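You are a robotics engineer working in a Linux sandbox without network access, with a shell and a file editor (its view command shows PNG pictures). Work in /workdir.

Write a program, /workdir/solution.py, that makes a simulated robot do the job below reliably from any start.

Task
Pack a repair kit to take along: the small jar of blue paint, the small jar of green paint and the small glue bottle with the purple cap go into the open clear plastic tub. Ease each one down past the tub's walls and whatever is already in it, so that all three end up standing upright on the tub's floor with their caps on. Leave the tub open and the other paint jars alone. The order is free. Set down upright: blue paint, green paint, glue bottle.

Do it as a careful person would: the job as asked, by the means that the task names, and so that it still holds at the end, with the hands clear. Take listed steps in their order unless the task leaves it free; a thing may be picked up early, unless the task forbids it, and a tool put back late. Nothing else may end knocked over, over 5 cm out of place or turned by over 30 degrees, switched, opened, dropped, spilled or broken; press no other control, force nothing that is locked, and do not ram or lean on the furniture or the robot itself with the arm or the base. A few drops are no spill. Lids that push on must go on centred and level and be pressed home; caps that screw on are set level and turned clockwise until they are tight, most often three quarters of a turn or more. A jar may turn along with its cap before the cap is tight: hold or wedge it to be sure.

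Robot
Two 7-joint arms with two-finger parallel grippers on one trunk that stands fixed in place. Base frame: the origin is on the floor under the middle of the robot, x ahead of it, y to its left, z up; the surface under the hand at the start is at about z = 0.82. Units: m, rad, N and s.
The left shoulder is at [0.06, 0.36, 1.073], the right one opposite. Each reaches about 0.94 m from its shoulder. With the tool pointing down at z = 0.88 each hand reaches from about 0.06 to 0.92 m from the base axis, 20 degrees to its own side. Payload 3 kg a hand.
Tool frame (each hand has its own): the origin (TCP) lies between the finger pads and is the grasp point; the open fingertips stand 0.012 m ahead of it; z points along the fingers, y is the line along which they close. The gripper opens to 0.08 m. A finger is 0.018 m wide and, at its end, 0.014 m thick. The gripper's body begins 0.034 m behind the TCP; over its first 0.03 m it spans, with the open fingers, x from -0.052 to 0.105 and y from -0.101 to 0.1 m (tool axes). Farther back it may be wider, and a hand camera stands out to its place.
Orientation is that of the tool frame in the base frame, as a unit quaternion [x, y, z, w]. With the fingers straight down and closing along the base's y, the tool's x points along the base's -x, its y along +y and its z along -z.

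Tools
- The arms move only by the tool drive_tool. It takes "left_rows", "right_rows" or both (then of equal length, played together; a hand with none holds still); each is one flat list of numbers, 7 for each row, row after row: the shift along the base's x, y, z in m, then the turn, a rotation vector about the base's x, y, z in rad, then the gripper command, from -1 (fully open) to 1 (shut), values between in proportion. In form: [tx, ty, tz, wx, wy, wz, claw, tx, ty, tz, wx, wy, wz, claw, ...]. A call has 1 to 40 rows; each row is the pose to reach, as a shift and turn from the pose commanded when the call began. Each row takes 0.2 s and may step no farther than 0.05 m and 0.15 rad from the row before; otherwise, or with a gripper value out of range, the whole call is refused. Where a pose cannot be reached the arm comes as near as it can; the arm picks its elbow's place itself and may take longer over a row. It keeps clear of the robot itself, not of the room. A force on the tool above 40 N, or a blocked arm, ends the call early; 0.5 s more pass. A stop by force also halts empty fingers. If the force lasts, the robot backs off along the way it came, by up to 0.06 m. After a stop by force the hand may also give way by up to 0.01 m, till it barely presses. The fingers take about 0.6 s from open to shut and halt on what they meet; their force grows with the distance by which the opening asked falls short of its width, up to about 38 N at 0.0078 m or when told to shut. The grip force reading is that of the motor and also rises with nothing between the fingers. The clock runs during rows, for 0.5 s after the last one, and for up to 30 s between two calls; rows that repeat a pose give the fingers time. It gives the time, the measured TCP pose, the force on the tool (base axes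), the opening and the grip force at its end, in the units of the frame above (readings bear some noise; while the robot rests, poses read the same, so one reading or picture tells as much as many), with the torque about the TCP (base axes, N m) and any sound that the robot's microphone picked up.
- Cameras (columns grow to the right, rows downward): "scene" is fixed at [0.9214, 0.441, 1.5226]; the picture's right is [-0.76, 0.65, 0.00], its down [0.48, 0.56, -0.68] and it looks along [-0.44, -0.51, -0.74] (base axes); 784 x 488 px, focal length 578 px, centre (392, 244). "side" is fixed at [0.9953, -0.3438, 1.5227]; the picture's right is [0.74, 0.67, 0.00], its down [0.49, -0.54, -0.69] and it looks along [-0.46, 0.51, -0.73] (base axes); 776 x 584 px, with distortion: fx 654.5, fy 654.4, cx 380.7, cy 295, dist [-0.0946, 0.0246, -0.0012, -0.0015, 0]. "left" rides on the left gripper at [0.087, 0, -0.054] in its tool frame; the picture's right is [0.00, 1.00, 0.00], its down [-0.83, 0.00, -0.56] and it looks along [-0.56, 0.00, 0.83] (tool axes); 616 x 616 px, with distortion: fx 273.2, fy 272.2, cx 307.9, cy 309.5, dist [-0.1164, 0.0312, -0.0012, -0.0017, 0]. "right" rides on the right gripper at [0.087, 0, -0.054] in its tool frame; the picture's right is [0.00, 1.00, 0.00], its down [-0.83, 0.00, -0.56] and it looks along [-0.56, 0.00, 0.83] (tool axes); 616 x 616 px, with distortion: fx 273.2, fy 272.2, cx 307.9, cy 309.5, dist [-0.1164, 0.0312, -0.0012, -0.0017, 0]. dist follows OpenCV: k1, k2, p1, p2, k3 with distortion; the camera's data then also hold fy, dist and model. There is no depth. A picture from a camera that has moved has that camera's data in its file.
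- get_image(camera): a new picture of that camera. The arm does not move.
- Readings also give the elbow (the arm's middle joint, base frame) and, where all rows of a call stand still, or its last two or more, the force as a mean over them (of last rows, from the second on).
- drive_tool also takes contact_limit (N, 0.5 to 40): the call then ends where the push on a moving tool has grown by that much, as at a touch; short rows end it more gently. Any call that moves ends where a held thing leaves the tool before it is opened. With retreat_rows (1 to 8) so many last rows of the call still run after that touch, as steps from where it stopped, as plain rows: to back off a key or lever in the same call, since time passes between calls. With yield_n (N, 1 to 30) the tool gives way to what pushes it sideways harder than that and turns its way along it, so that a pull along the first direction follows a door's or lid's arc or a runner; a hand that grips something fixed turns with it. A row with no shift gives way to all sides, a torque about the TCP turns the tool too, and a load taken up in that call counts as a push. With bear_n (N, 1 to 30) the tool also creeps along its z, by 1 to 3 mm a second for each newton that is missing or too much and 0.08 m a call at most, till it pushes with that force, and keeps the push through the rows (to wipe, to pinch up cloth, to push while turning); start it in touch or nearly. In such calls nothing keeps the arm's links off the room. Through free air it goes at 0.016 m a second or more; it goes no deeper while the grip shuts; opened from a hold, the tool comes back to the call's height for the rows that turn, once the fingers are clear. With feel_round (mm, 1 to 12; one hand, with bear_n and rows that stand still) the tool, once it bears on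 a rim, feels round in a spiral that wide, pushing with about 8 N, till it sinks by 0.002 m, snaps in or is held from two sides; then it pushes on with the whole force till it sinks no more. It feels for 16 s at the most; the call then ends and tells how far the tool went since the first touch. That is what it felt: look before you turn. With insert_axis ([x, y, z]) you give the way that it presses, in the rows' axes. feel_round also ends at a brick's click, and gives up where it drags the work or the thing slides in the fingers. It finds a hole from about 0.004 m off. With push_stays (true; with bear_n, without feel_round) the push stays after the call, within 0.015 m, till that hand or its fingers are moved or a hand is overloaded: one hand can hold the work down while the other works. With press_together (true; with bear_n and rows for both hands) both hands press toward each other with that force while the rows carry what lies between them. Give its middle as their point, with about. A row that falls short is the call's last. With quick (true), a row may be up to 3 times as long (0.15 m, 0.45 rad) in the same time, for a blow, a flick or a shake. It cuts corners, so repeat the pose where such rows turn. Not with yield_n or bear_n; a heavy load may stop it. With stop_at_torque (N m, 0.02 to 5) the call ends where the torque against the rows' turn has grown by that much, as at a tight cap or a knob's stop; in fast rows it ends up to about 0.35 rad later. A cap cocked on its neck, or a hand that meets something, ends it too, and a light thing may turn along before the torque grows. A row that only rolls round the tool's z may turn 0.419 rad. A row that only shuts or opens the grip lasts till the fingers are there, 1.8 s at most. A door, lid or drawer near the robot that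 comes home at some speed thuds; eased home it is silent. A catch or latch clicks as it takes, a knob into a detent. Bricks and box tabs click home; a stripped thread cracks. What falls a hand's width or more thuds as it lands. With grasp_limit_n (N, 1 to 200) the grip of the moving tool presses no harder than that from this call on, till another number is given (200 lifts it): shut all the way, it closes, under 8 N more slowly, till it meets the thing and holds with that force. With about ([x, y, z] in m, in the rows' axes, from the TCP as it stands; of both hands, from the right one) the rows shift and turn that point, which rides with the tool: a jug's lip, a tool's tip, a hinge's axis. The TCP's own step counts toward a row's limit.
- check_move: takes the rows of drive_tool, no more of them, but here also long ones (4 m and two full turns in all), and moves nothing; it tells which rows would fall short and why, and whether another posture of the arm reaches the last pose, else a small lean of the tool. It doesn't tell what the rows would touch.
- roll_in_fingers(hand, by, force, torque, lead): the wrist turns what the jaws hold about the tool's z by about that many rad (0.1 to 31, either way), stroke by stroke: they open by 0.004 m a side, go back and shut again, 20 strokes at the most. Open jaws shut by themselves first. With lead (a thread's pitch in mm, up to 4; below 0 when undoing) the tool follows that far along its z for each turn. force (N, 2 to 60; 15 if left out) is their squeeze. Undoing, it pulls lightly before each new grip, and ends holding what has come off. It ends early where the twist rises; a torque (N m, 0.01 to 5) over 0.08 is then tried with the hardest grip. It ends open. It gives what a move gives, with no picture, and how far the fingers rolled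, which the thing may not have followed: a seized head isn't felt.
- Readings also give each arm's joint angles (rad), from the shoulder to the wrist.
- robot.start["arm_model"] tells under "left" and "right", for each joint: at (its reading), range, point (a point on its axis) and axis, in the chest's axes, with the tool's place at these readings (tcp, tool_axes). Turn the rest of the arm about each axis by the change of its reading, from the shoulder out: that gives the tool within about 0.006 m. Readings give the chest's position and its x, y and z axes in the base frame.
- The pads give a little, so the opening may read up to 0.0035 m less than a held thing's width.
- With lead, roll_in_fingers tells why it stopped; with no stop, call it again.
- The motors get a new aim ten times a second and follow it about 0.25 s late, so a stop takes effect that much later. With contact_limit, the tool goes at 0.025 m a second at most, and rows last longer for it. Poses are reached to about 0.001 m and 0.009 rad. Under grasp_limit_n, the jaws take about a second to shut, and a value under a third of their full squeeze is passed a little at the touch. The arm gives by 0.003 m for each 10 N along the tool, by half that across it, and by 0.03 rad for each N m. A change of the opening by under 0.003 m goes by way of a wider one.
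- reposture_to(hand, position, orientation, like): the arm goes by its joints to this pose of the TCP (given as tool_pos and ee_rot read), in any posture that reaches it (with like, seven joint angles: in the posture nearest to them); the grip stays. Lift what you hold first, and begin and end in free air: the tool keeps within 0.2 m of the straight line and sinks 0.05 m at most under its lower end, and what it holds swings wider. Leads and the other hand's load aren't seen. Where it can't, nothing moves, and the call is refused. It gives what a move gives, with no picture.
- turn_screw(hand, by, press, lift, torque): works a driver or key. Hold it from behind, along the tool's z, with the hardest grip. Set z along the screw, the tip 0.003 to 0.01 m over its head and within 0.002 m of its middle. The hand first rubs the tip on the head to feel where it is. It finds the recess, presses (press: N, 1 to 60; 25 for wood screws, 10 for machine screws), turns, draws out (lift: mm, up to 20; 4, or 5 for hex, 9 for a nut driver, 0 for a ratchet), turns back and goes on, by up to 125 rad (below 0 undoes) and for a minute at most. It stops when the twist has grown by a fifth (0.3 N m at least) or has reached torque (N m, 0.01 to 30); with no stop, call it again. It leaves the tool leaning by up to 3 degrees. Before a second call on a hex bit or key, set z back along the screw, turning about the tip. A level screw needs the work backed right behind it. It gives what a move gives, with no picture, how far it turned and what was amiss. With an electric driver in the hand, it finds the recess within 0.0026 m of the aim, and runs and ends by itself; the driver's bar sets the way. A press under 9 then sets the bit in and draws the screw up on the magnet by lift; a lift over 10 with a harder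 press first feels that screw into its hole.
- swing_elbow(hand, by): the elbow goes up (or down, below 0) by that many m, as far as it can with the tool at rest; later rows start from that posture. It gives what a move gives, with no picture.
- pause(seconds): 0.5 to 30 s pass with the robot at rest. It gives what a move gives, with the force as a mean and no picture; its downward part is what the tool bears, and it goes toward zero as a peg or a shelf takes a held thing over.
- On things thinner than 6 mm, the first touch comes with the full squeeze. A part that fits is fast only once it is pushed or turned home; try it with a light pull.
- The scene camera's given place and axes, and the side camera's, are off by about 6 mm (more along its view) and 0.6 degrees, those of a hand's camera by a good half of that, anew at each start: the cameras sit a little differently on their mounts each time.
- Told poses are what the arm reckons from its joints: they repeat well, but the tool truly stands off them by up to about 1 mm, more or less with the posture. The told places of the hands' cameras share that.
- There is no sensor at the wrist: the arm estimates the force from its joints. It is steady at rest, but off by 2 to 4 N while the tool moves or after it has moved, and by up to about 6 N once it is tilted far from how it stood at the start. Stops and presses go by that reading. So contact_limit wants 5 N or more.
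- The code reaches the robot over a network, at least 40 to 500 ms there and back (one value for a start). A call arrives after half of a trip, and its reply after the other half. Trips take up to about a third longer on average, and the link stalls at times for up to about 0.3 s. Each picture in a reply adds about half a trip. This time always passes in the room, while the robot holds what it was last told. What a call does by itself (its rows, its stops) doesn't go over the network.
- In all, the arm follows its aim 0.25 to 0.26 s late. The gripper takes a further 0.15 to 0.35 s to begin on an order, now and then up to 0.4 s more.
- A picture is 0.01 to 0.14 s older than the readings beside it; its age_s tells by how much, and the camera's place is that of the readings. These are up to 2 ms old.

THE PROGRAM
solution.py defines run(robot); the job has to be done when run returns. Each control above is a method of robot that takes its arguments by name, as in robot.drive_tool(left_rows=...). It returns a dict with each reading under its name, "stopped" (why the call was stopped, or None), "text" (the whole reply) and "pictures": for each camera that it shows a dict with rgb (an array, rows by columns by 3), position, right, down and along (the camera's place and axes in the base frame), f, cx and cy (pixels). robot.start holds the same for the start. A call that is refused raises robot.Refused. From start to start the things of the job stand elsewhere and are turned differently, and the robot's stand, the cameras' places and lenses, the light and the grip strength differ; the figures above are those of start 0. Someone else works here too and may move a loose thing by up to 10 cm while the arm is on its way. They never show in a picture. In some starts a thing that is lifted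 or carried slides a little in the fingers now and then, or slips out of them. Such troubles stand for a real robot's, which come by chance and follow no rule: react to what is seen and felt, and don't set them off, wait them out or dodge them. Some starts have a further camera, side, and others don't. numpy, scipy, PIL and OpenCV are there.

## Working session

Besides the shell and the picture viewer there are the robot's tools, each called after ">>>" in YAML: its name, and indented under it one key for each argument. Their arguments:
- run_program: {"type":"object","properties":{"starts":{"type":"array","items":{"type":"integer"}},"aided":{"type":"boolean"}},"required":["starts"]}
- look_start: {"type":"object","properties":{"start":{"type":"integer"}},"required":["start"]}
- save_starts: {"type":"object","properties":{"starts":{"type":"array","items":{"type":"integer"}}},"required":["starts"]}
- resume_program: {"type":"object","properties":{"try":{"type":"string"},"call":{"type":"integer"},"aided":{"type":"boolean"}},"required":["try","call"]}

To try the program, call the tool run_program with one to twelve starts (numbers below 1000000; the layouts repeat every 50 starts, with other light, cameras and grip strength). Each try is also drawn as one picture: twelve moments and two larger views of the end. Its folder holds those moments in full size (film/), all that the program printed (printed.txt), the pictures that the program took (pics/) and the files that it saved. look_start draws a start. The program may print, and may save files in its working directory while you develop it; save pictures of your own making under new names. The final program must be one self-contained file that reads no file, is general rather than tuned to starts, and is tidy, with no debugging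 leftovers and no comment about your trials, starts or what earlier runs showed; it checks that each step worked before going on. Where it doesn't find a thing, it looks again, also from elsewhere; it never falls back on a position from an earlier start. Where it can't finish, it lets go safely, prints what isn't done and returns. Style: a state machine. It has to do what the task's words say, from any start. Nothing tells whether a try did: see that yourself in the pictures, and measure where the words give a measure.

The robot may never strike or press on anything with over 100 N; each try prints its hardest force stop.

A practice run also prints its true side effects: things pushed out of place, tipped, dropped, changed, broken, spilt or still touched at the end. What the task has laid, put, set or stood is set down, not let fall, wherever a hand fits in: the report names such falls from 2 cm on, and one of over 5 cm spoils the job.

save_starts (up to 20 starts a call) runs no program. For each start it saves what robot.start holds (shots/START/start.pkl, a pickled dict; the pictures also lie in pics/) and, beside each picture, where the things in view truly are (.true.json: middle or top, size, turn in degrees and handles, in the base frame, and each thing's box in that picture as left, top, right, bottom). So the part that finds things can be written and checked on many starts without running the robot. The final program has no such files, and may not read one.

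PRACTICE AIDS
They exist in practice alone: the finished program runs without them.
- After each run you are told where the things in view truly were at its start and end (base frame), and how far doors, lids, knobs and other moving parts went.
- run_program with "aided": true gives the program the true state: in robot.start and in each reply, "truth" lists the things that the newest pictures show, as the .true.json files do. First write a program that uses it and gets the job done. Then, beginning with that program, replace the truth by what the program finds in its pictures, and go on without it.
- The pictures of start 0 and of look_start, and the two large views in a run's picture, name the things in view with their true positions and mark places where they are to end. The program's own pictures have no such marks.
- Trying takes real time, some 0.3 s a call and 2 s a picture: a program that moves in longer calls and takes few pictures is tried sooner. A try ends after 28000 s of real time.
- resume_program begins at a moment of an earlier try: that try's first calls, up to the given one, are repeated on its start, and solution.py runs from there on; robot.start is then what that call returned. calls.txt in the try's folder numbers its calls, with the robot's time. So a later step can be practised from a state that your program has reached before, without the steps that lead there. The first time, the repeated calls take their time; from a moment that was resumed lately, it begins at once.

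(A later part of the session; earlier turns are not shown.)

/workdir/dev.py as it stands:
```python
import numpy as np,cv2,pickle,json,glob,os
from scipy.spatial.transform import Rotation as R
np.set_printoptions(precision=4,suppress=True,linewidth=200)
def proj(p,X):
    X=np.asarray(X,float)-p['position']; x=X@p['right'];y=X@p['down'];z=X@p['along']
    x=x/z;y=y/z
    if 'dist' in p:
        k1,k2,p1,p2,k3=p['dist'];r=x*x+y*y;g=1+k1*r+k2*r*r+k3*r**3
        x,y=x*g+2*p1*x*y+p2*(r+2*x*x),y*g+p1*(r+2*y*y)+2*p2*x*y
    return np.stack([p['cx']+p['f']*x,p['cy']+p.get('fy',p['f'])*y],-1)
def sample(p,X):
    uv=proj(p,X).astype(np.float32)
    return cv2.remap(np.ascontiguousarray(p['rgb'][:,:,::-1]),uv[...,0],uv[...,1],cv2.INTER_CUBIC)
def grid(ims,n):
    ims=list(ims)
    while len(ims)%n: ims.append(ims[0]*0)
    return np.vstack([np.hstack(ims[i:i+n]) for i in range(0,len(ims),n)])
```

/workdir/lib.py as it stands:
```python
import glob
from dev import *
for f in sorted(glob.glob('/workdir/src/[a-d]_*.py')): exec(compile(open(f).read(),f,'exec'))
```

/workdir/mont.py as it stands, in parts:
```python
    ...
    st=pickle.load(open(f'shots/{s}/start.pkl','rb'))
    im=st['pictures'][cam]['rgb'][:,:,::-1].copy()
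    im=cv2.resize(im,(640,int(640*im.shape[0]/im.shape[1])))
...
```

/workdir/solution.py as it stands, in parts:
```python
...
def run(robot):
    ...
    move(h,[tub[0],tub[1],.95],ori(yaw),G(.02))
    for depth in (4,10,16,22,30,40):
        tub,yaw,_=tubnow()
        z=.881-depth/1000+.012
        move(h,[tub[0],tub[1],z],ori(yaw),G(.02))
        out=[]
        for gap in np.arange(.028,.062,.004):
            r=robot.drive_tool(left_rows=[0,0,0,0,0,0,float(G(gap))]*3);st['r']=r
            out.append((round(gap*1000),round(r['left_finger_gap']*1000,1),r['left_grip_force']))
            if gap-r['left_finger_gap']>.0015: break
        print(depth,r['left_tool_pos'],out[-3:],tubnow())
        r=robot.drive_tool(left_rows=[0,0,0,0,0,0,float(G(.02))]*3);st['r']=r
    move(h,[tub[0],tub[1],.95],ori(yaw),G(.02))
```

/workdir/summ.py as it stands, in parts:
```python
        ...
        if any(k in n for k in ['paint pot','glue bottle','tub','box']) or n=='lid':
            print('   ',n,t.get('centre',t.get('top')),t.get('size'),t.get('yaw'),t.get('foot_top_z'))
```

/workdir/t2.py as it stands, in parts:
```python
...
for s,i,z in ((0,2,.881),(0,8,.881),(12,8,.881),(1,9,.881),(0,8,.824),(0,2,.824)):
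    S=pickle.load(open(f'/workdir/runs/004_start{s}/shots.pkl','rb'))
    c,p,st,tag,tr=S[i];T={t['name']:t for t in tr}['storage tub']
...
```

```bash
cd /workdir
cat > src/a_head.py <<'E'
"""Pack the blue paint, the green paint and the glue bottle upright into the clear tub."""
import itertools
from dataclasses import dataclass

import cv2
import numpy as np
from scipy.optimize import least_squares
from scipy.spatial.transform import Rotation

BENCH_Z = 0.82
UP = np.array([0.0, 0.0, 1.0])
HANDS = ("left", "right")
SIDE = {"left": 1.0, "right": -1.0}

RIM_Z = BENCH_Z + 0.061
FLOOR_Z = BENCH_Z + 0.004
RIM_OUTER = (0.0805, 0.0447, 0.024)     # half length, half width, corner radius
RIM_INNER = (0.075, 0.0392, 0.018)
FLAT_FLOOR = (0.067, 0.031, 0.012)
WALL_TAPER = 0.07
SLOTS = (-0.042, 0.0, 0.042)            # places along the tub's length


@dataclass(frozen=True)
class Shape:
    """A round thing with a cap; heights count from its foot."""
    radius: float
    shoulder: float
    cap_radius: float
    cap_from: float
    height: float
    grip_at: float


JAR = Shape(radius=0.017, shoulder=0.035, cap_radius=0.016, cap_from=0.042, height=0.053, grip_at=0.049)
BOTTLE = Shape(radius=0.0135, shoulder=0.049, cap_radius=0.010, cap_from=0.056, height=0.088, grip_at=0.067)
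SHAPES = {"blue paint": JAR, "green paint": JAR, "glue bottle": BOTTLE, "other paint": JAR}
KIT = ("blue paint", "green paint", "glue bottle")


@dataclass
class Thing:
    name: str
    foot: np.ndarray
    axis: np.ndarray

    @property
    def shape(self):
        return SHAPES[self.name]

    @property
    def upright(self):
        return self.axis[2] > 0.97

    def at(self, height):
        return self.foot + height * self.axis


@dataclass
class Tub:
    centre: np.ndarray
    yaw: float

    def to_local(self, points):
        c, s = np.cos(self.yaw), np.sin(self.yaw)
        return (np.asarray(points)[..., :2] - self.centre) @ np.array([[c, -s], [s, c]])

    def to_base(self, local, z):
        c, s = np.cos(self.yaw), np.sin(self.yaw)
        flat = self.centre + np.asarray(local, float) @ np.array([[c, s], [-s, c]])
        return np.concatenate([flat, np.full_like(flat[..., :1], z)], axis=-1)

    def outside(self, points, outline):
        """Signed level distance from one of the tub's rounded outlines."""
        over = np.abs(self.to_local(points)) - (np.array(outline[:2]) - outline[2])
        return np.linalg.norm(np.maximum(over, 0), axis=-1) + np.minimum(over.max(axis=-1), 0) - outline[2]

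    def holds(self, thing):
        return self.outside(thing.at(thing.shape.height / 2), RIM_INNER) < 0
E
cat > src/d_plan.py <<'E'


# ---------------------------------------------------------------- hand geometry and planning

PAD_AHEAD = 0.0035
WRIST_REACH = 0.707
LEANS = np.radians([0, 10, -10, 18, -18, 25, -25])
YAWS = np.radians(np.arange(0, 360, 10))


@dataclass(frozen=True)
class Pose:
    """The TCP's place, the hand's turn about the vertical, and its lean about the closing line (camera side down)."""
    position: np.ndarray
    yaw: float
    lean: float

    def moved(self, shift):
        return Pose(self.position + shift, self.yaw, self.lean)

    def at_height(self, z):
        return self.moved((z - self.position[2]) * UP)


def tool_axes(yaw, lean):
    """Columns: the tool's x, y and z in the base frame. Takes arrays too."""
    yaw, lean = np.broadcast_arrays(yaw, lean)
    ahead = np.stack([np.cos(yaw), np.sin(yaw), 0 * yaw], axis=-1)
    c, s = np.cos(lean)[..., None], np.sin(lean)[..., None]
    return np.stack([-c * ahead - s * UP, np.cross(UP, ahead), s * ahead - c * UP], axis=-1)


def hand_points(gap):
    """Points on the outside of the fingers, the body, its box and the camera, in the tool frame."""
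    points = []
    for z in (0.012, 0.004, -0.005, -0.008, -0.011, -0.014, -0.018, -0.023, -0.03):
        thick = np.interp(-z, [0.005, 0.023], [0.0145, 0.0264])
        points += [(x, side * (gap / 2 + thick), z) for x in (-0.0095, 0, 0.0095) for side in (-1, 1)]
    points += [(x, side * gap / 2, 0.012) for x in (-0.009, 0.009) for side in (-1, 1)]
    for x, z in ((0.019, -0.034), (0.025, -0.045), (0.033, -0.09)):
        points += [(side * x, y, z) for y in np.linspace(-0.102, 0.102, 27) for side in (-1, 1)]
    for x, z in ((-0.053, -0.045), (-0.035, -0.045), (0.07, -0.056), (0.09, -0.047), (0.106, -0.062)):
        points += [(x, y, z) for y in np.linspace(-0.017, 0.017, 5)]
    return np.array(points)


def corner_distance(a, b):
    return np.hypot(np.maximum(a, 0), np.maximum(b, 0)) + np.minimum(np.maximum(a, b), 0)


def room_at(points, tub, things):
    """How far each point is from the bench, the tub's walls and the things, when it comes down from above."""
    z = points[..., 2]
    room = z - BENCH_Z
    if tub is not None:
        inward = -tub.outside(points, RIM_INNER) - WALL_TAPER * np.maximum(RIM_Z - z, 0)
        room = np.minimum(room, corner_distance(np.maximum(inward, tub.outside(points, RIM_OUTER)), z - RIM_Z))
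    for thing in things:
        shape = thing.shape
        if thing.upright:
            parts = [(0.0, shape.radius, shape.shoulder + 0.004), (0.0, shape.cap_radius, shape.height)]
        else:
            parts = [(h, shape.radius + 0.002, shape.radius) for h in np.linspace(0.008, shape.height - 0.008, 5)]
        for along, radius, top in parts:
            middle = thing.at(along)
            level = np.linalg.norm(points[..., :2] - middle[:2], axis=-1) - radius
            room = np.minimum(room, corner_distance(level, z - middle[2] - top))
    return room


def room_to_stand(foot, shape, tub, things):
    """The gap that a thing standing at `foot` keeps to the tub's walls and to the other things."""
    turn = np.linspace(0, 2 * np.pi, 24, endpoint=False)
    ring = foot + shape.radius * np.stack([np.cos(turn), np.sin(turn), 0 * turn], axis=-1)
    room = room_at(ring + 0.03 * UP, tub, things).min()
    if tub is not None and tub.outside(foot, RIM_INNER) < 0:
        room = min(room, 0.002 - tub.outside(ring, FLAT_FLOOR).max())
    return room


class Reach:
    """What one arm can reach, from its shoulder's place and its links' lengths."""

    def __init__(self, hand, start):
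        chest = np.array(start["chest axes"]).T
        self.shoulder = np.array(start["chest position"]) + chest @ np.array(start["arm_model"][hand]["point"][0])
        self.side = SIDE[hand]

    def bearing(self, position):
        offset = np.asarray(position) - self.shoulder
        return np.arctan2(offset[..., 1], offset[..., 0])

    def wrist_turn(self, position, yaw):
        """The yaw counted from the arm's own direction, within the wrist's travel."""
        return (yaw - self.bearing(position) + self.side * np.pi / 4 + np.pi) % (2 * np.pi) - np.pi - self.side * np.pi / 4

    def stretch(self, position, axes):
        """The least distance from the shoulder to the wrist."""
        offset = position - 0.207 * axes[..., 2] - self.shoulder
        along = (offset * axes[..., 2]).sum(axis=-1)
        across = np.sqrt(np.maximum((offset ** 2).sum(axis=-1) - along ** 2, 0))
        return np.hypot(along, across - 0.088)

    def strain(self, position, yaw, lean):
        """A cost of the pose for the arm: infinite out of reach, and growing near the limits."""
        axes = tool_axes(yaw, lean)
        stretch = np.maximum(self.stretch(position, axes), self.stretch(position + 0.1 * UP, axes))
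        turn = self.wrist_turn(position, yaw)
        cost = (np.maximum(stretch - 0.68, 0) / 0.02) ** 2 + 0.25 * turn ** 2
        return np.where((stretch < WRIST_REACH) & (np.abs(turn + self.side * np.pi / 4) < np.radians(138)), cost, np.inf)


def tightness(room, least, ample):
    return np.where(room < least, np.inf, 4 * (np.maximum(ample - room, 0) / (ample - least)) ** 2)


def hand_room(grip_point, yaws, leans, gap, tub, things):
    """For each lean and yaw: the TCP that puts the pads' middle on the point, and the room that the hand has there."""
    axes = tool_axes(yaws[None, :], leans[:, None])
    tcp = grip_point - PAD_AHEAD * axes[..., 2]
    points = tcp[..., None, :] + np.einsum("...ij,nj->...ni", axes, hand_points(gap))
    return tcp, room_at(points, tub, things).min(axis=-1)


def release_gap(shape):
    return 2 * shape.cap_radius + 0.005


def approach_gap(thing, tub):
    return release_gap(thing.shape) + (0.002 if tub is not None and tub.holds(thing) else 0.018)


def best_yaws(reaches, grip_point, gap, tub, things, ample):
    """For each hand and lean, the cheapest pose with the pads on the point: {(hand, lean): (cost, pose)}."""
    yaws = YAWS + (tub.yaw if tub is not None else 0.0)
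    tcp, room = hand_room(grip_point, yaws, LEANS, gap, tub, things)
    options = {}
    for hand, reach in reaches.items():
        cost = reach.strain(tcp, yaws[None, :], LEANS[:, None]) + tightness(room, 0.003, ample)
        for i, j in enumerate(cost.argmin(axis=1)):
            if np.isfinite(cost[i, j]):
                options[hand, LEANS[i]] = (cost[i, j], Pose(tcp[i, j], yaws[j], LEANS[i]))
    return options


def pick_options(reaches, thing, tub, others):
    inside = tub is not None and tub.holds(thing)
    return best_yaws(reaches, thing.at(thing.shape.grip_at), approach_gap(thing, tub), tub, others,
                     0.007 if inside else 0.015)


def place_options(reaches, shape, foot, tub, others):
    if room_to_stand(foot, shape, tub, others) < 0.003:
        return {}
    return best_yaws(reaches, foot + shape.grip_at * UP, release_gap(shape), tub, others,
                     0.007 if foot[2] > BENCH_Z else 0.015)


@dataclass
class Transfer:
    """One pick and one place by one hand; `slot` is the place along the tub, or None for a place on the bench."""
    cost: float
    name: str
    hand: str
    pick: Pose
    place: Pose
    foot: np.ndarray
    slot: float | None


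def best_transfer(name, picks, places, foot, slot):
    found = [Transfer(picks[key][0] + places[key][0] + 10 * key[1] ** 2, name, key[0], picks[key][1], places[key][1],
                      foot, slot) for key in picks if key in places]
    return min(found, key=lambda transfer: transfer.cost, default=None)


def plan_packing(reaches, tub, todo, others):
    """The first transfer of the cheapest way to share the free slots among the things still to pack, in their order."""
    handover_cost = 12.0
    best = (np.inf, None, None)
    picks = [pick_options(reaches, thing, tub, others + [t for t in todo if t is not thing]) for thing in todo]
    for slots in itertools.permutations(SLOTS, len(todo)):
        total, placed, first = 0.0, [], None
        for k, (thing, slot) in enumerate(zip(todo, slots)):
            foot = tub.to_base([slot, 0.0], FLOOR_Z)
            places = place_options(reaches, thing.shape, foot, tub, others + placed + todo[k + 1:])
            direct = best_transfer(thing.name, picks[k], places, foot, slot)
            indirect = handover_cost + min((cost for cost, _ in places.values()), default=1e3)
            if direct is not None and direct.cost > indirect:
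                direct = None
            total += indirect if direct is None else direct.cost
            first = first or (direct, places)
            placed.append(Thing(thing.name, foot, UP))
        if total < best[0]:
            best = (total, *first)
    return best[1], picks[0], best[2]
E
cat > t_plan.py <<'E'
from lib import *
import time
N={'slate blue paint pot':'blue paint','moss green paint pot':'green paint','super glue bottle':'glue bottle','yellow ochre paint pot':'other paint'}
for s in range(30):
    th={}
    for f in glob.glob(f'shots/{s}/pics/*.true.json'):
        for t in json.load(open(f))['things']: th[t['name']]=t
    st=pickle.load(open(f'shots/{s}/start.pkl','rb'))
    re={h:Reach(h,st) for h in HANDS}
    tub=Tub(np.array(th['storage tub']['centre'][:2]),np.radians(th['storage tub']['yaw']))
    T={N[n]:Thing(N[n],np.array(t['centre'][:2]+[.82]),UP) for n,t in th.items() if n in N}
    todo=[T[k] for k in KIT];others=[t for k,t in T.items() if k not in KIT];o=[]
    t0=time.time()
    while todo:
        tr,picks,places=plan_packing(re,tub,todo,others)
        if tr is None: o.append('RELAY %d'%len(places));break
        o.append('%s %3d L%3d y%4d %4d c%.1f'%(tr.hand[0],tr.slot*1000,round(np.degrees(tr.pick.lean)),np.degrees(re[tr.hand].wrist_turn(tr.pick.position,tr.pick.yaw)),np.degrees(re[tr.hand].wrist_turn(tr.place.position,tr.place.yaw)),tr.cost))
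        others.append(Thing(tr.name,tr.foot,UP));todo=todo[1:]
    print(s,' | '.join(o),round(time.time()-t0,1))
E
python3 t_plan.py
```

```text
0 l -42 L  0 y   1  -57 c1.2 | r   0 L  0 y   2   24 c0.1 | r  42 L  0 y   0   27 c0.1 1.0
1 l  42 L  0 y   2   15 c1.0 | r   0 L 10 y  -3   -1 c1.0 | r -42 L  0 y   3   -3 c0.0 1.0
2 l   0 L  0 y -17    4 c0.0 | r -42 L  0 y   3   28 c1.0 | r  42 L 18 y   0   -4 c1.2 0.9
3 l  42 L  0 y   3  -60 c1.2 | r   0 L  0 y  -3   21 c0.1 | r -42 L  0 y   3   23 c0.0 1.0
4 l   0 L  0 y   3   -2 c0.0 | r -42 L  0 y  -5   49 c1.1 | r  42 L  0 y   1   15 c0.0 0.9
5 l   0 L  0 y  -1   -2 c0.0 | r -42 L  0 y   0   19 c1.0 | r  42 L 10 y  -2   -2 c0.3 0.9
6 l   0 L  0 y -22   -2 c0.0 | l  42 L 10 y -14  -69 c3.4 | l -42 L 25 y   2  -15 c1.9 0.8
7 l  42 L  0 y   3   49 c1.1 | r   0 L  0 y  -2   34 c0.7 | r -42 L  0 y   4    3 c0.0 0.9
8 l   0 L  0 y  -4    0 c0.0 | r -42 L  0 y  -2   -1 c1.0 | r  42 L 10 y   4   -1 c0.3 0.7
9 l  42 L  0 y   2   -6 c1.3 | r   0 L 18 y   6  -20 c4.4 | r -42 L 18 y   3  -13 c1.0 0.9
10 l   0 L  0 y   0  -20 c0.1 | l -42 L 18 y  -4   18 c5.0 | r  42 L 18 y  -1   -4 c1.0 0.8
11 l -42 L 10 y   0   28 c1.9 | r  42 L 10 y   4  -23 c3.4 | r   0 L 25 y   1   -2 c2.3 0.9
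12 l -42 L  0 y -20  -75 c1.4 | r   0 L 10 y   0   12 c1.0 | r  42 L 10 y  -2    4 c0.3 0.9
13 l   0 L  0 y   1    2 c0.0 | l -42 L 18 y  -2  -70 c5.3 | r  42 L 18 y   0   11 c1.0 0.9
14 l  42 L  0 y  -2  -23 c1.0 | r   0 L  0 y   1  -40 c0.7 | r -42 L  0 y  -1  -36 c0.1 0.8
15 l -42 L  0 y  -3   15 c1.0 | r  42 L 18 y   1  -40 c4.6 | r   0 L 25 y  -2    1 c2.4 0.9
16 l   0 L  0 y  -1  -23 c0.0 | r  42 L  0 y   0  -31 c1.1 | l -42 L 10 y   4    4 c0.7 0.8
17 l   0 L 10 y   3  -13 c0.3 | r -42 L  0 y  66  -20 c1.3 | r  42 L 18 y   3    1 c1.0 1.0
18 l -42 L  0 y  -1  -36 c1.2 | r   0 L 18 y   2  -47 c4.3 | r  42 L 18 y   0   35 c1.3 0.8
19 l   0 L  0 y  -3   -2 c0.0 | r  42 L  0 y   0   -6 c1.3 | r -42 L 25 y  -2    3 c2.1 0.9
20 l   0 L  0 y  -3    2 c0.0 | r -42 L  0 y   0   51 c1.2 | r  42 L  0 y  -2   16 c0.0 0.9
21 l   0 L  0 y   2  -15 c0.0 | r  42 L  0 y  -3  -31 c1.9 | r -42 L  0 y   3    4 c0.0 0.9
22 l   0 L  0 y   0    3 c0.0 | r  42 L  0 y   0   38 c1.1 | r -42 L 18 y  -2   -4 c1.0 0.8
23 l   0 L  0 y -45    3 c0.2 | l -42 L 18 y  -9  -79 c5.5 | r  42 L 18 y   3    2 c1.0 0.9
24 l  42 L  0 y   2   34 c1.0 | r   0 L 10 y  -4   16 c1.0 | r -42 L  0 y   2   -4 c0.0 0.8
25 l   0 L  0 y  -4    2 c0.1 | r  42 L  0 y  -4    4 c1.1 | r -42 L  0 y   3   -4 c0.0 1.0
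26 l  42 L 10 y  -2   36 c2.1 | r -42 L 10 y   1  -14 c3.0 | r   0 L 25 y  -1   -3 c2.3 0.9
27 l   0 L 10 y   1   -1 c0.3 | r -42 L  0 y   3   -6 c1.0 | r  42 L 18 y   0    4 c1.5 0.9
28 l  42 L  0 y   2   55 c1.2 | r   0 L  0 y   4   39 c0.3 | r -42 L  0 y   1    0 c0.0 1.0
29 l   0 L 18 y   4    2 c1.0 | r -42 L 10 y -61   21 c2.1 | r  42 L 25 y  -4    0 c2.3 1.1
```

```bash
cd /workdir; cat > src/e_body.py <<'E'


# ---------------------------------------------------------------- motion

OPEN = 0.08
SHUT = 0.0


class Body:
    """The two arms: straight moves between poses, the grippers, and the latest readings."""

    def __init__(self, robot):
        self.robot = robot
        self.reading = robot.start
        self.reach = {hand: Reach(hand, robot.start) for hand in HANDS}
        self.asked_gap = {hand: OPEN for hand in HANDS}

    def axes(self, hand):
        return Rotation.from_quat(self.reading[hand + "_ee_rot"]).as_matrix()

    def pose(self, hand):
        axes = self.axes(hand)
        yaw = np.arctan2(-axes[0, 1], axes[1, 1])
        lean = np.arctan2(axes[0, 2] * np.cos(yaw) + axes[1, 2] * np.sin(yaw), -axes[2, 2])
        return Pose(np.array(self.reading[hand + "_tool_pos"]), yaw, lean)

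    def gap(self, hand):
        return self.reading[hand + "_finger_gap"]

    def state_of(self, hand, pose):
        reach = self.reach[hand]
        return np.r_[pose.position, reach.bearing(pose.position) + reach.wrist_turn(pose.position, pose.yaw), pose.lean]

    def path(self, hand, poses, speed):
        """Place, yaw and lean for each row of a move through the poses; each leg starts and ends softly."""
        states, last = [], self.state_of(hand, self.pose(hand))
        for pose in poses:
            change = self.state_of(hand, pose) - last
            rows = max(np.linalg.norm(change[:3]) / (0.2 * speed), np.linalg.norm(change[3:]) / 0.13)
            weights = np.r_[0.5, np.ones(int(np.ceil(max(rows - 1, 0)))), 0.5]
            states += [last + change * part for part in np.cumsum(weights) / weights.sum()]
            last = last + change
        return states + [last]

    def rows(self, hand, states):
        start, back = self.pose(hand).position, self.axes(hand).T
        claw = 1 - 2 * self.asked_gap[hand] / OPEN
        return [float(value) for state in states for value in
                (*(state[:3] - start), *Rotation.from_matrix(tool_axes(*state[3:]) @ back).as_rotvec(), claw)]

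    def move_hands(self, routes, speed=0.2, **options):
        """Drive each hand through its poses; True if nothing stopped the move and all hands got there."""
        paths = {hand: self.path(hand, poses, speed) for hand, poses in routes.items()}
        length = max(map(len, paths.values()))
        paths = {hand: path + path[-1:] * (length - len(path)) for hand, path in paths.items()}
        for part in np.array_split(np.arange(length), -(-length // 22)):
            rows = {hand + "_rows": self.rows(hand, [path[k] for k in part]) for hand, path in paths.items()}
            self.reading = self.robot.drive_tool(**rows, **options)
            if self.reading["stopped"]:
                return False
        return all(np.linalg.norm(self.pose(hand).position - poses[-1].position) < 0.004 for hand, poses in routes.items())

    def move(self, hand, *poses, gap=None, speed=0.2, **options):
        if gap is not None:
            self.asked_gap[hand] = gap
        return self.move_hands({hand: poses}, speed, **options)

    def grip(self, hand, *gaps):
        """Take the fingers through the openings, one a row, with the arm at rest."""
        rows = [float(value) for gap in (*gaps, gaps[-1]) for value in (0, 0, 0, 0, 0, 0, 1 - 2 * gap / OPEN)]
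        self.asked_gap[hand] = gaps[-1]
        self.reading = self.robot.drive_tool(**{hand + "_rows": rows})
        return self.gap(hand)
E
cat > aided.py <<'E'

import pickle
N={'slate blue paint pot':'blue paint','moss green paint pot':'green paint','super glue bottle':'glue bottle','yellow ochre paint pot':'other paint'}
def run(robot):
    body=Body(robot); shots=[]; W={}; log=open('log.txt','w')
    def say(*a): print(round(body.reading['clock'],1),*a,file=log,flush=True)
    def note(tr):
        for t in tr:
            n=t['name']
            if n in N or n=='storage tub':
                k=N.get(n,'tub'); c=np.array(t['centre'])
                if k in W and k!=held[0] and np.linalg.norm(c-W[k]['centre'])>.0015: say('  MOVED',k,W[k]['centre'],t['centre'],t['yaw'],t['tilt'])
                W[k]=t
    held=[None]
    note(robot.start['truth'])
    def pic(h,tag):
        r=robot.get_image(camera=h); note(r['truth'])
        shots.append((h,r['pictures'][h],{k:v for k,v in body.reading.items() if k not in('pictures','arm_model','truth','text')},tag,r['truth']))
        if held[0]:
            t=W[held[0]]; rel=(np.array(t['centre'])-body.pose(h).position)
            say('  ',tag,'held',(rel*1000).round(1),t['tilt'],'gap',body.gap(h),body.reading[h+'_grip_force'],'stop',body.reading['stopped'],[l for l in body.reading['text'].split('\n') if 'sound' in l.lower() or 'heard' in l.lower()])
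    def things():
        return {k:Thing(k,np.array(t['centre'][:2]+[t['foot_top_z'][0]]),UP) for k,t in W.items() if k!='tub'}
    def tub(): return Tub(np.array(W['tub']['centre'][:2]),np.radians(W['tub']['yaw']))
    try:
      for x,y,z,yaw,lean in((.62,.2,1.08,0,0),(.70,.2,1.02,-60,0),(.74,.2,.98,0,-15),(.70,.22,1.03,60,0),(.64,.2,.97,10,0)):
        ok=body.move_hands({h:[Pose(np.array([x,y*SIDE[h],z]),np.radians(yaw)*SIDE[h],np.radians(lean))] for h in HANDS})
        if not ok: say('survey short')
        for h in HANDS: pic(h,'cal')
      park={h:Pose(np.array([.5,.47*SIDE[h],1.06]),0.,0.) for h in HANDS}
      body.move_hands({h:[park[h]] for h in HANDS})
      done=[];last=None
      for attempt in range(7):
        T=things(); todo=[T[k] for k in KIT if k not in done]
        if not todo: break
        if any(W[t.name]['tilt']>10 for t in todo): say('LYING');break
        tr,_,_=plan_packing(body.reach,tub(),todo,[t for k,t in T.items() if k in done or k not in KIT])
        if tr is None: say('NO PLAN');break
        h=tr.hand; th=T[tr.name]; sh=th.shape
        say('plan',tr.name,h,tr.slot,np.degrees([tr.pick.yaw,tr.place.yaw,tr.pick.lean]).round())
        if last and last!=h: body.move(last,park[last])
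        last=h
        ok=body.move(h,tr.pick.at_height(.99),tr.pick.moved(UP*(sh.height-sh.grip_at+.04)),gap=approach_gap(th,tub()));pic(h,'hover '+tr.name)
        if not ok: say('short hover')
        if np.linalg.norm(things()[tr.name].foot-th.foot)>.003: body.move(h,tr.pick.at_height(.99));continue
        ok=body.move(h,tr.pick,speed=.06);pic(h,'around '+tr.name)
        if np.linalg.norm(things()[tr.name].foot-th.foot)>.003: body.move(h,tr.pick.at_height(.99));continue
        w=2*sh.cap_radius
        body.grip(h,w+.012,w+.005,w,w-.005,0);held[0]=tr.name;pic(h,'gripped '+tr.name)
        zc=RIM_Z+.02+tr.pick.position[2]-th.foot[2]
        def lost():
            if body.gap(h)<w-.008:
                say('LOST',body.reading['text'].replace('\n','; ')[:200],W[tr.name]); held[0]=None
                body.move(h,body.pose(h).at_height(1.02),gap=OPEN);pic(h,'lost '+tr.name);pic('scene','lost');say(W[tr.name]);return True
        ok=body.move(h,tr.pick.at_height(zc),speed=.1);pic(h,'lifted '+tr.name)
        if lost(): continue
        ok=body.move(h,tr.place.at_height(zc),speed=.15);pic(h,'over '+tr.name)
        if lost(): continue
        place=tr.place
        if np.linalg.norm(tub().to_base([tr.slot,0],FLOOR_Z)-tr.foot)>.002:
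            T=things();o=place_options({h:body.reach[h]},sh,tub().to_base([tr.slot,0],FLOOR_Z),tub(),[t for k,t in T.items() if k!=tr.name])
            if (h,tr.pick.lean) not in o: say('NO PLACE');break
            place=o[h,tr.pick.lean][1];body.move(h,place.at_height(zc),speed=.15);pic(h,'over '+tr.name)
        ok=body.move(h,place.moved(UP*.015),speed=.05);pic(h,'inside '+tr.name)
        if lost(): continue
        ok=body.move(h,place.moved(-UP*.002),speed=.012,contact_limit=6);pic(h,'down '+tr.name)
        say('   force',body.reading[h+'_contact_force'],'err',((body.pose(h).position-place.position)*1000).round(1))
        held[0]=None
        g=body.grip(h,release_gap(sh))
        ok=body.move(h,body.pose(h).moved(UP*.04),speed=.06);ok=body.move(h,body.pose(h).at_height(.99));pic(h,'after '+tr.name)
        say('   gap',g,'placed',(tub().to_local(things()[tr.name].foot)*1000).round(1),W[tr.name]['tilt'],W[tr.name]['foot_top_z'])
        done.append(tr.name)
      if last: body.move(last,park[last])
    finally:
      pickle.dump(shots,open('shots.pkl','wb'))
E
cat src/[a-e]_*.py aided.py > solution.py
```

```text
(no output)
```

>>> run_program:
  starts: [0,6]
  aided: true

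```text
start 0: the program ran to its end; ended at 111 s after 72 calls; force stops 0; side effects: none; picture: runs/006_start0/film.png
truly, at the start (base frame, m): slate blue paint pot middle [0.7, 0.25, 0.845], turned -90.0 degrees; carry box top [0.668, 0.1, 0.824], turned -78.0 degrees; moss green paint pot middle [0.7, -0.13, 0.845], turned -90.0 degrees; super glue bottle middle [0.66, -0.23, 0.862], turned -90.0 degrees; super glue cap middle [0.66, -0.23, 0.892], turned -90.0 degrees; moss green pot lid middle [0.7, -0.13, 0.868], turned -90.0 degrees; yellow ochre pot lid middle [0.66, 0.35, 0.868], turned -90.0 degrees; slate blue pot lid middle [0.7, 0.25, 0.868], turned -90.0 degrees; yellow ochre paint pot middle [0.66, 0.35, 0.845], turned -90.0 degrees; storage tub middle [0.668, 0.1, 0.85], turned -78.0 degrees; pigment dish middle [0.85, -0.24, 0.826], turned -90.0 degrees; lid middle [0.68, -0.5, 0.833], turned -90.0 degrees; primer spray button middle [0.88, -0.535, 0.972], slid to -0.0 (shut 0.0, open 0.003); scouring sponge middle [0.88, -0.43, 0.836]; brown paint dish middle [0.94, -0.24, 0.826], turned -90.0 degrees; red paint brush middle [0.93, -0.31, 0.825], turned 0.0 degrees
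truly, at the end (base frame, m): slate blue paint pot middle [0.659, 0.14, 0.849], turned -160.0 degrees; carry box top [0.668, 0.1, 0.824], turned -78.0 degrees; moss green paint pot middle [0.67, 0.1, 0.849], turned -50.0 degrees; super glue bottle middle [0.676, 0.058, 0.866], turned -40.0 degrees; yellow ochre pot lid middle [0.66, 0.35, 0.868], turned -90.0 degrees; lid middle [0.68, -0.5, 0.833], turned -90.0 degrees; yellow ochre paint pot middle [0.66, 0.35, 0.845], turned -90.0 degrees; primer spray button middle [0.88, -0.535, 0.972], slid to -0.0 (shut 0.0, open 0.003); slate blue pot lid middle [0.659, 0.14, 0.872], turned -160.0 degrees; rusty model barrier middle [0.85, 0.51, 0.829], turned -90.0 degrees; primer can middle [0.88, -0.535, 0.891], turned -90.0 degrees; scouring sponge middle [0.88, -0.43, 0.836]; moss green pot lid middle [0.67, 0.1, 0.872], turned -50.0 degrees
truly, parts that move: primer spray button slides from 0 (shut) to 3 (open) mm: -0 at the start, -0 to -0 on the way, -0 at the end

start 6: the program ran to its end; ended at 93 s after 71 calls; force stops 0; side effects: none; picture: runs/006_start6/film.png
truly, at the start (base frame, m): slate blue paint pot middle [0.75, 0.3, 0.845], turned -90.0 degrees; carry box top [0.789, 0.173, 0.824], turned -87.0 degrees; moss green paint pot middle [0.75, -0.08, 0.845], turned -90.0 degrees; super glue bottle middle [0.71, -0.18, 0.862], turned -90.0 degrees; super glue cap middle [0.71, -0.18, 0.892], turned -90.0 degrees; moss green pot lid middle [0.75, -0.08, 0.868], turned -90.0 degrees; pigment dish middle [0.9, -0.19, 0.826], turned -90.0 degrees; yellow ochre pot lid middle [0.71, 0.4, 0.868], turned -90.0 degrees; slate blue pot lid middle [0.75, 0.3, 0.868], turned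 -90.0 degrees; yellow ochre paint pot middle [0.71, 0.4, 0.845], turned -90.0 degrees; lid middle [0.73, -0.45, 0.833], turned -90.0 degrees; brown paint dish middle [0.99, -0.19, 0.826], turned -90.0 degrees; scouring sponge middle [0.93, -0.38, 0.836]; red paint brush middle [0.98, -0.26, 0.825], turned 0.0 degrees; storage tub middle [0.789, 0.173, 0.85], turned -87.0 degrees; primer spray button middle [0.93, -0.485, 0.972], slid to -0.0 (shut 0.0, open 0.003)
truly, at the end (base frame, m): slate blue paint pot middle [0.789, 0.173, 0.849], turned -80.0 degrees; carry box top [0.789, 0.173, 0.824], turned -87.0 degrees; moss green paint pot middle [0.792, 0.131, 0.849], turned -130.0 degrees; super glue bottle middle [0.787, 0.215, 0.866], turned -80.0 degrees; yellow ochre pot lid middle [0.71, 0.4, 0.868], turned -90.0 degrees; yellow ochre paint pot middle [0.71, 0.4, 0.845], turned -90.0 degrees; lid middle [0.73, -0.45, 0.833], turned -90.0 degrees; super glue cap middle [0.787, 0.215, 0.896], turned -80.0 degrees; primer spray button middle [0.93, -0.485, 0.972], slid to -0.0 (shut 0.0, open 0.003)
truly, parts that move: primer spray button slides from 0 (shut) to 3 (open) mm: -0 at the start, -0 to -0 on the way, -0 at the end
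```

```bash
cd /workdir; cat runs/006_start6/log.txt; python3 - <<'E'
from dev import *
S=pickle.load(open('/workdir/runs/006_start6/shots.pkl','rb'))
want=['around blue paint','gripped blue paint','over blue paint','down blue paint','over green paint','after green paint','around glue bottle','over glue bottle','after glue bottle']
cv2.imwrite('v/a.png',grid([s[1]['rgb'][:,:,::-1] for s in S if s[3] in want],3))
E
```

```text
17.7 plan blue paint left 0.0 [-27. -17.   0.]
26.1    gripped blue paint held [  0.    0.1 -28. ] 0 gap 0.0308 36.0 stop None []
28.4    lifted blue paint held [  0.1  -0.1 -28.7] 0 gap 0.0308 35.8 stop None []
30.6    over blue paint held [ -0.1  -0.2 -27.9] 0 gap 0.0308 35.8 stop None []
33.3    inside blue paint held [ -0.4   0.  -27.7] 0 gap 0.0308 35.5 stop None []
36.0    down blue paint held [ -0.3   0.2 -27.8] 0 gap 0.0308 35.1 stop stopped in row 9 (left hand): the force on the tool changed by as much as was asked; the commanded pose now lies on the row's line, as far along as the tool got []
36.0    force [0.6, -1.6, 1.0] err [ 0.3 -0.2  0.3]
40.9    gap 0.0367 placed [0. 0.] 0 [0.824, 0.874]
40.9 plan green paint left 0.042 [-47. -87.  10.]
49.2    gripped green paint held [  0.6  -0.8 -27.5] 0 gap 0.0308 34.8 stop None []
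51.5    lifted green paint held [  0.2  -0.4 -27.6] 0 gap 0.0308 34.8 stop None []
54.3    over green paint held [  0.   -1.3 -27.5] 1 gap 0.0308 35.1 stop None []
56.9    inside green paint held [ -0.4  -0.8 -27. ] 0 gap 0.0308 34.8 stop None []
59.6    down green paint held [  0.3  -1.  -27.3] 0 gap 0.0308 34.4 stop None []
59.6    force [-0.7, -0.2, 3.0] err [ 0.5  0.3 -0.1]
64.5    gap 0.0367 placed [42.1  0.8] 0 [0.824, 0.874]
64.5 plan glue bottle left -0.042 [-37. -27.  25.]
72.9    gripped glue bottle held [  0.8  -1.  -27.1] 0 gap 0.0196 35.8 stop None []
75.1    lifted glue bottle held [  1.3  -0.4 -27. ] 1 gap 0.0196 36.5 stop None []
79.1    over glue bottle held [  0.7   0.3 -27.5] 0 gap 0.0196 36.3 stop None []
81.8    inside glue bottle held [  0.5  -0.9 -27.3] 1 gap 0.0196 35.5 stop None []
84.7    down glue bottle held [  1.5  -0.9 -27.2] 0 gap 0.0196 35.6 stop stopped in row 10 (left hand): the force on the tool changed by as much as was asked; the commanded pose now lies on the row's line, as far along as the tool got []
84.7    force [0.8, -1.1, 1.9] err [0.  0.3 0. ]
89.8    gap 0.0246 placed [-42.    0.2] 0 [0.824, 0.909]
```

View /workdir/v/a.png

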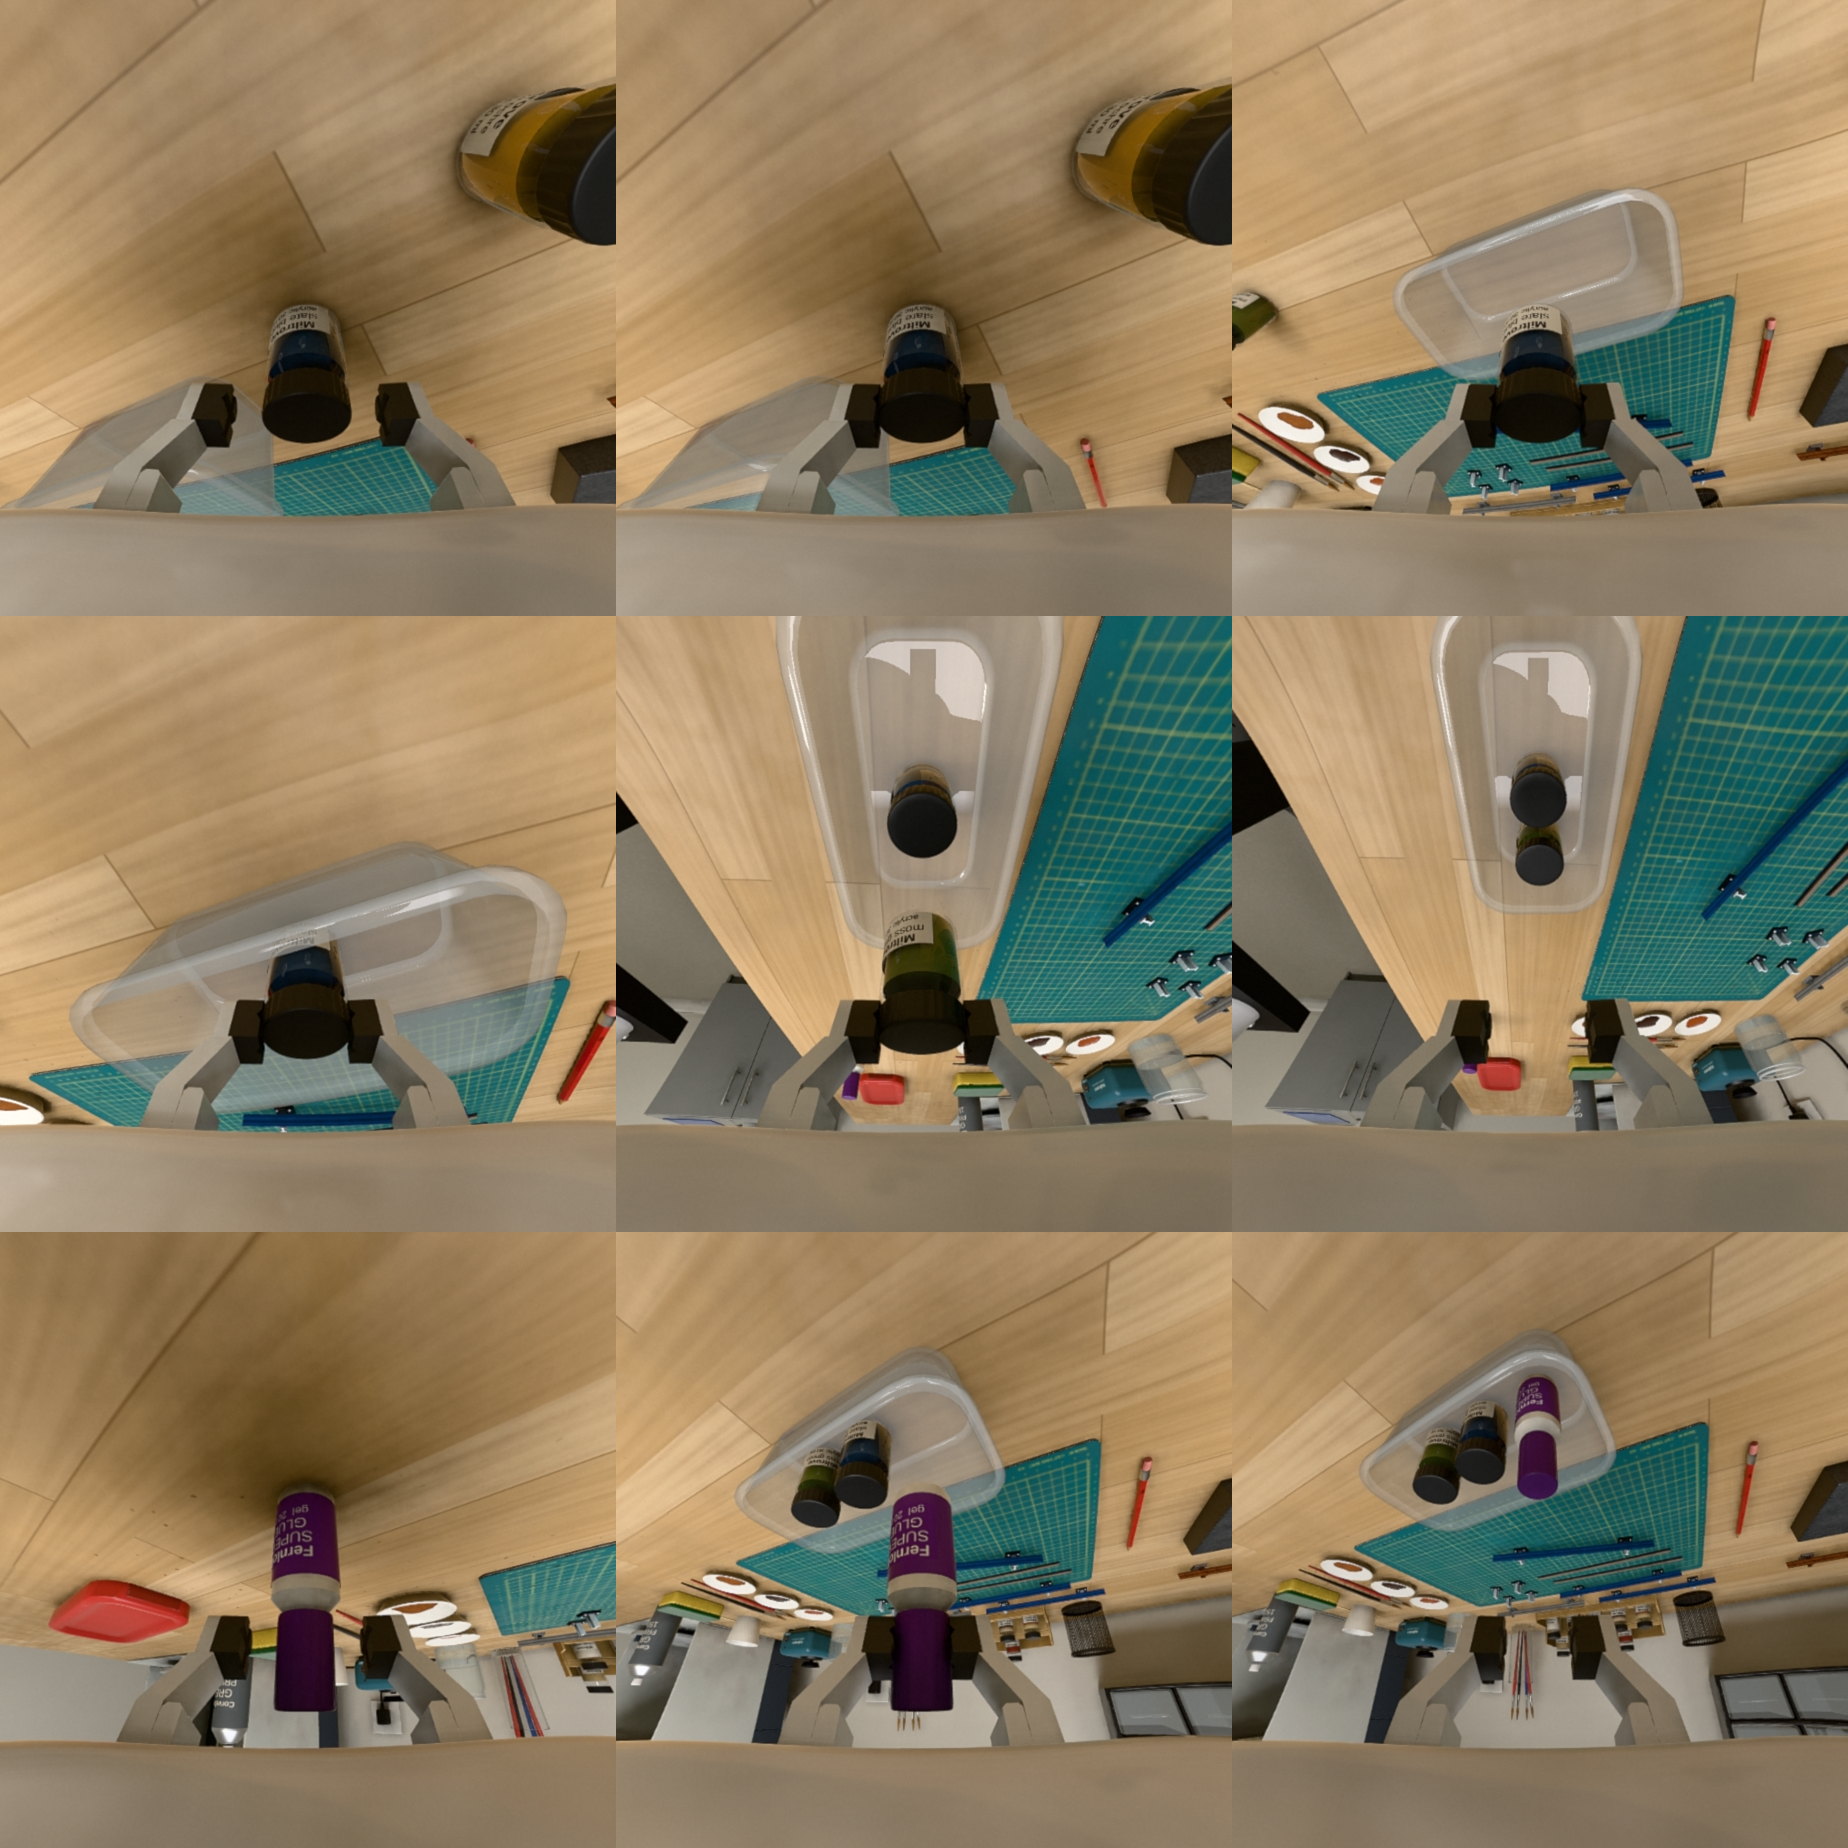

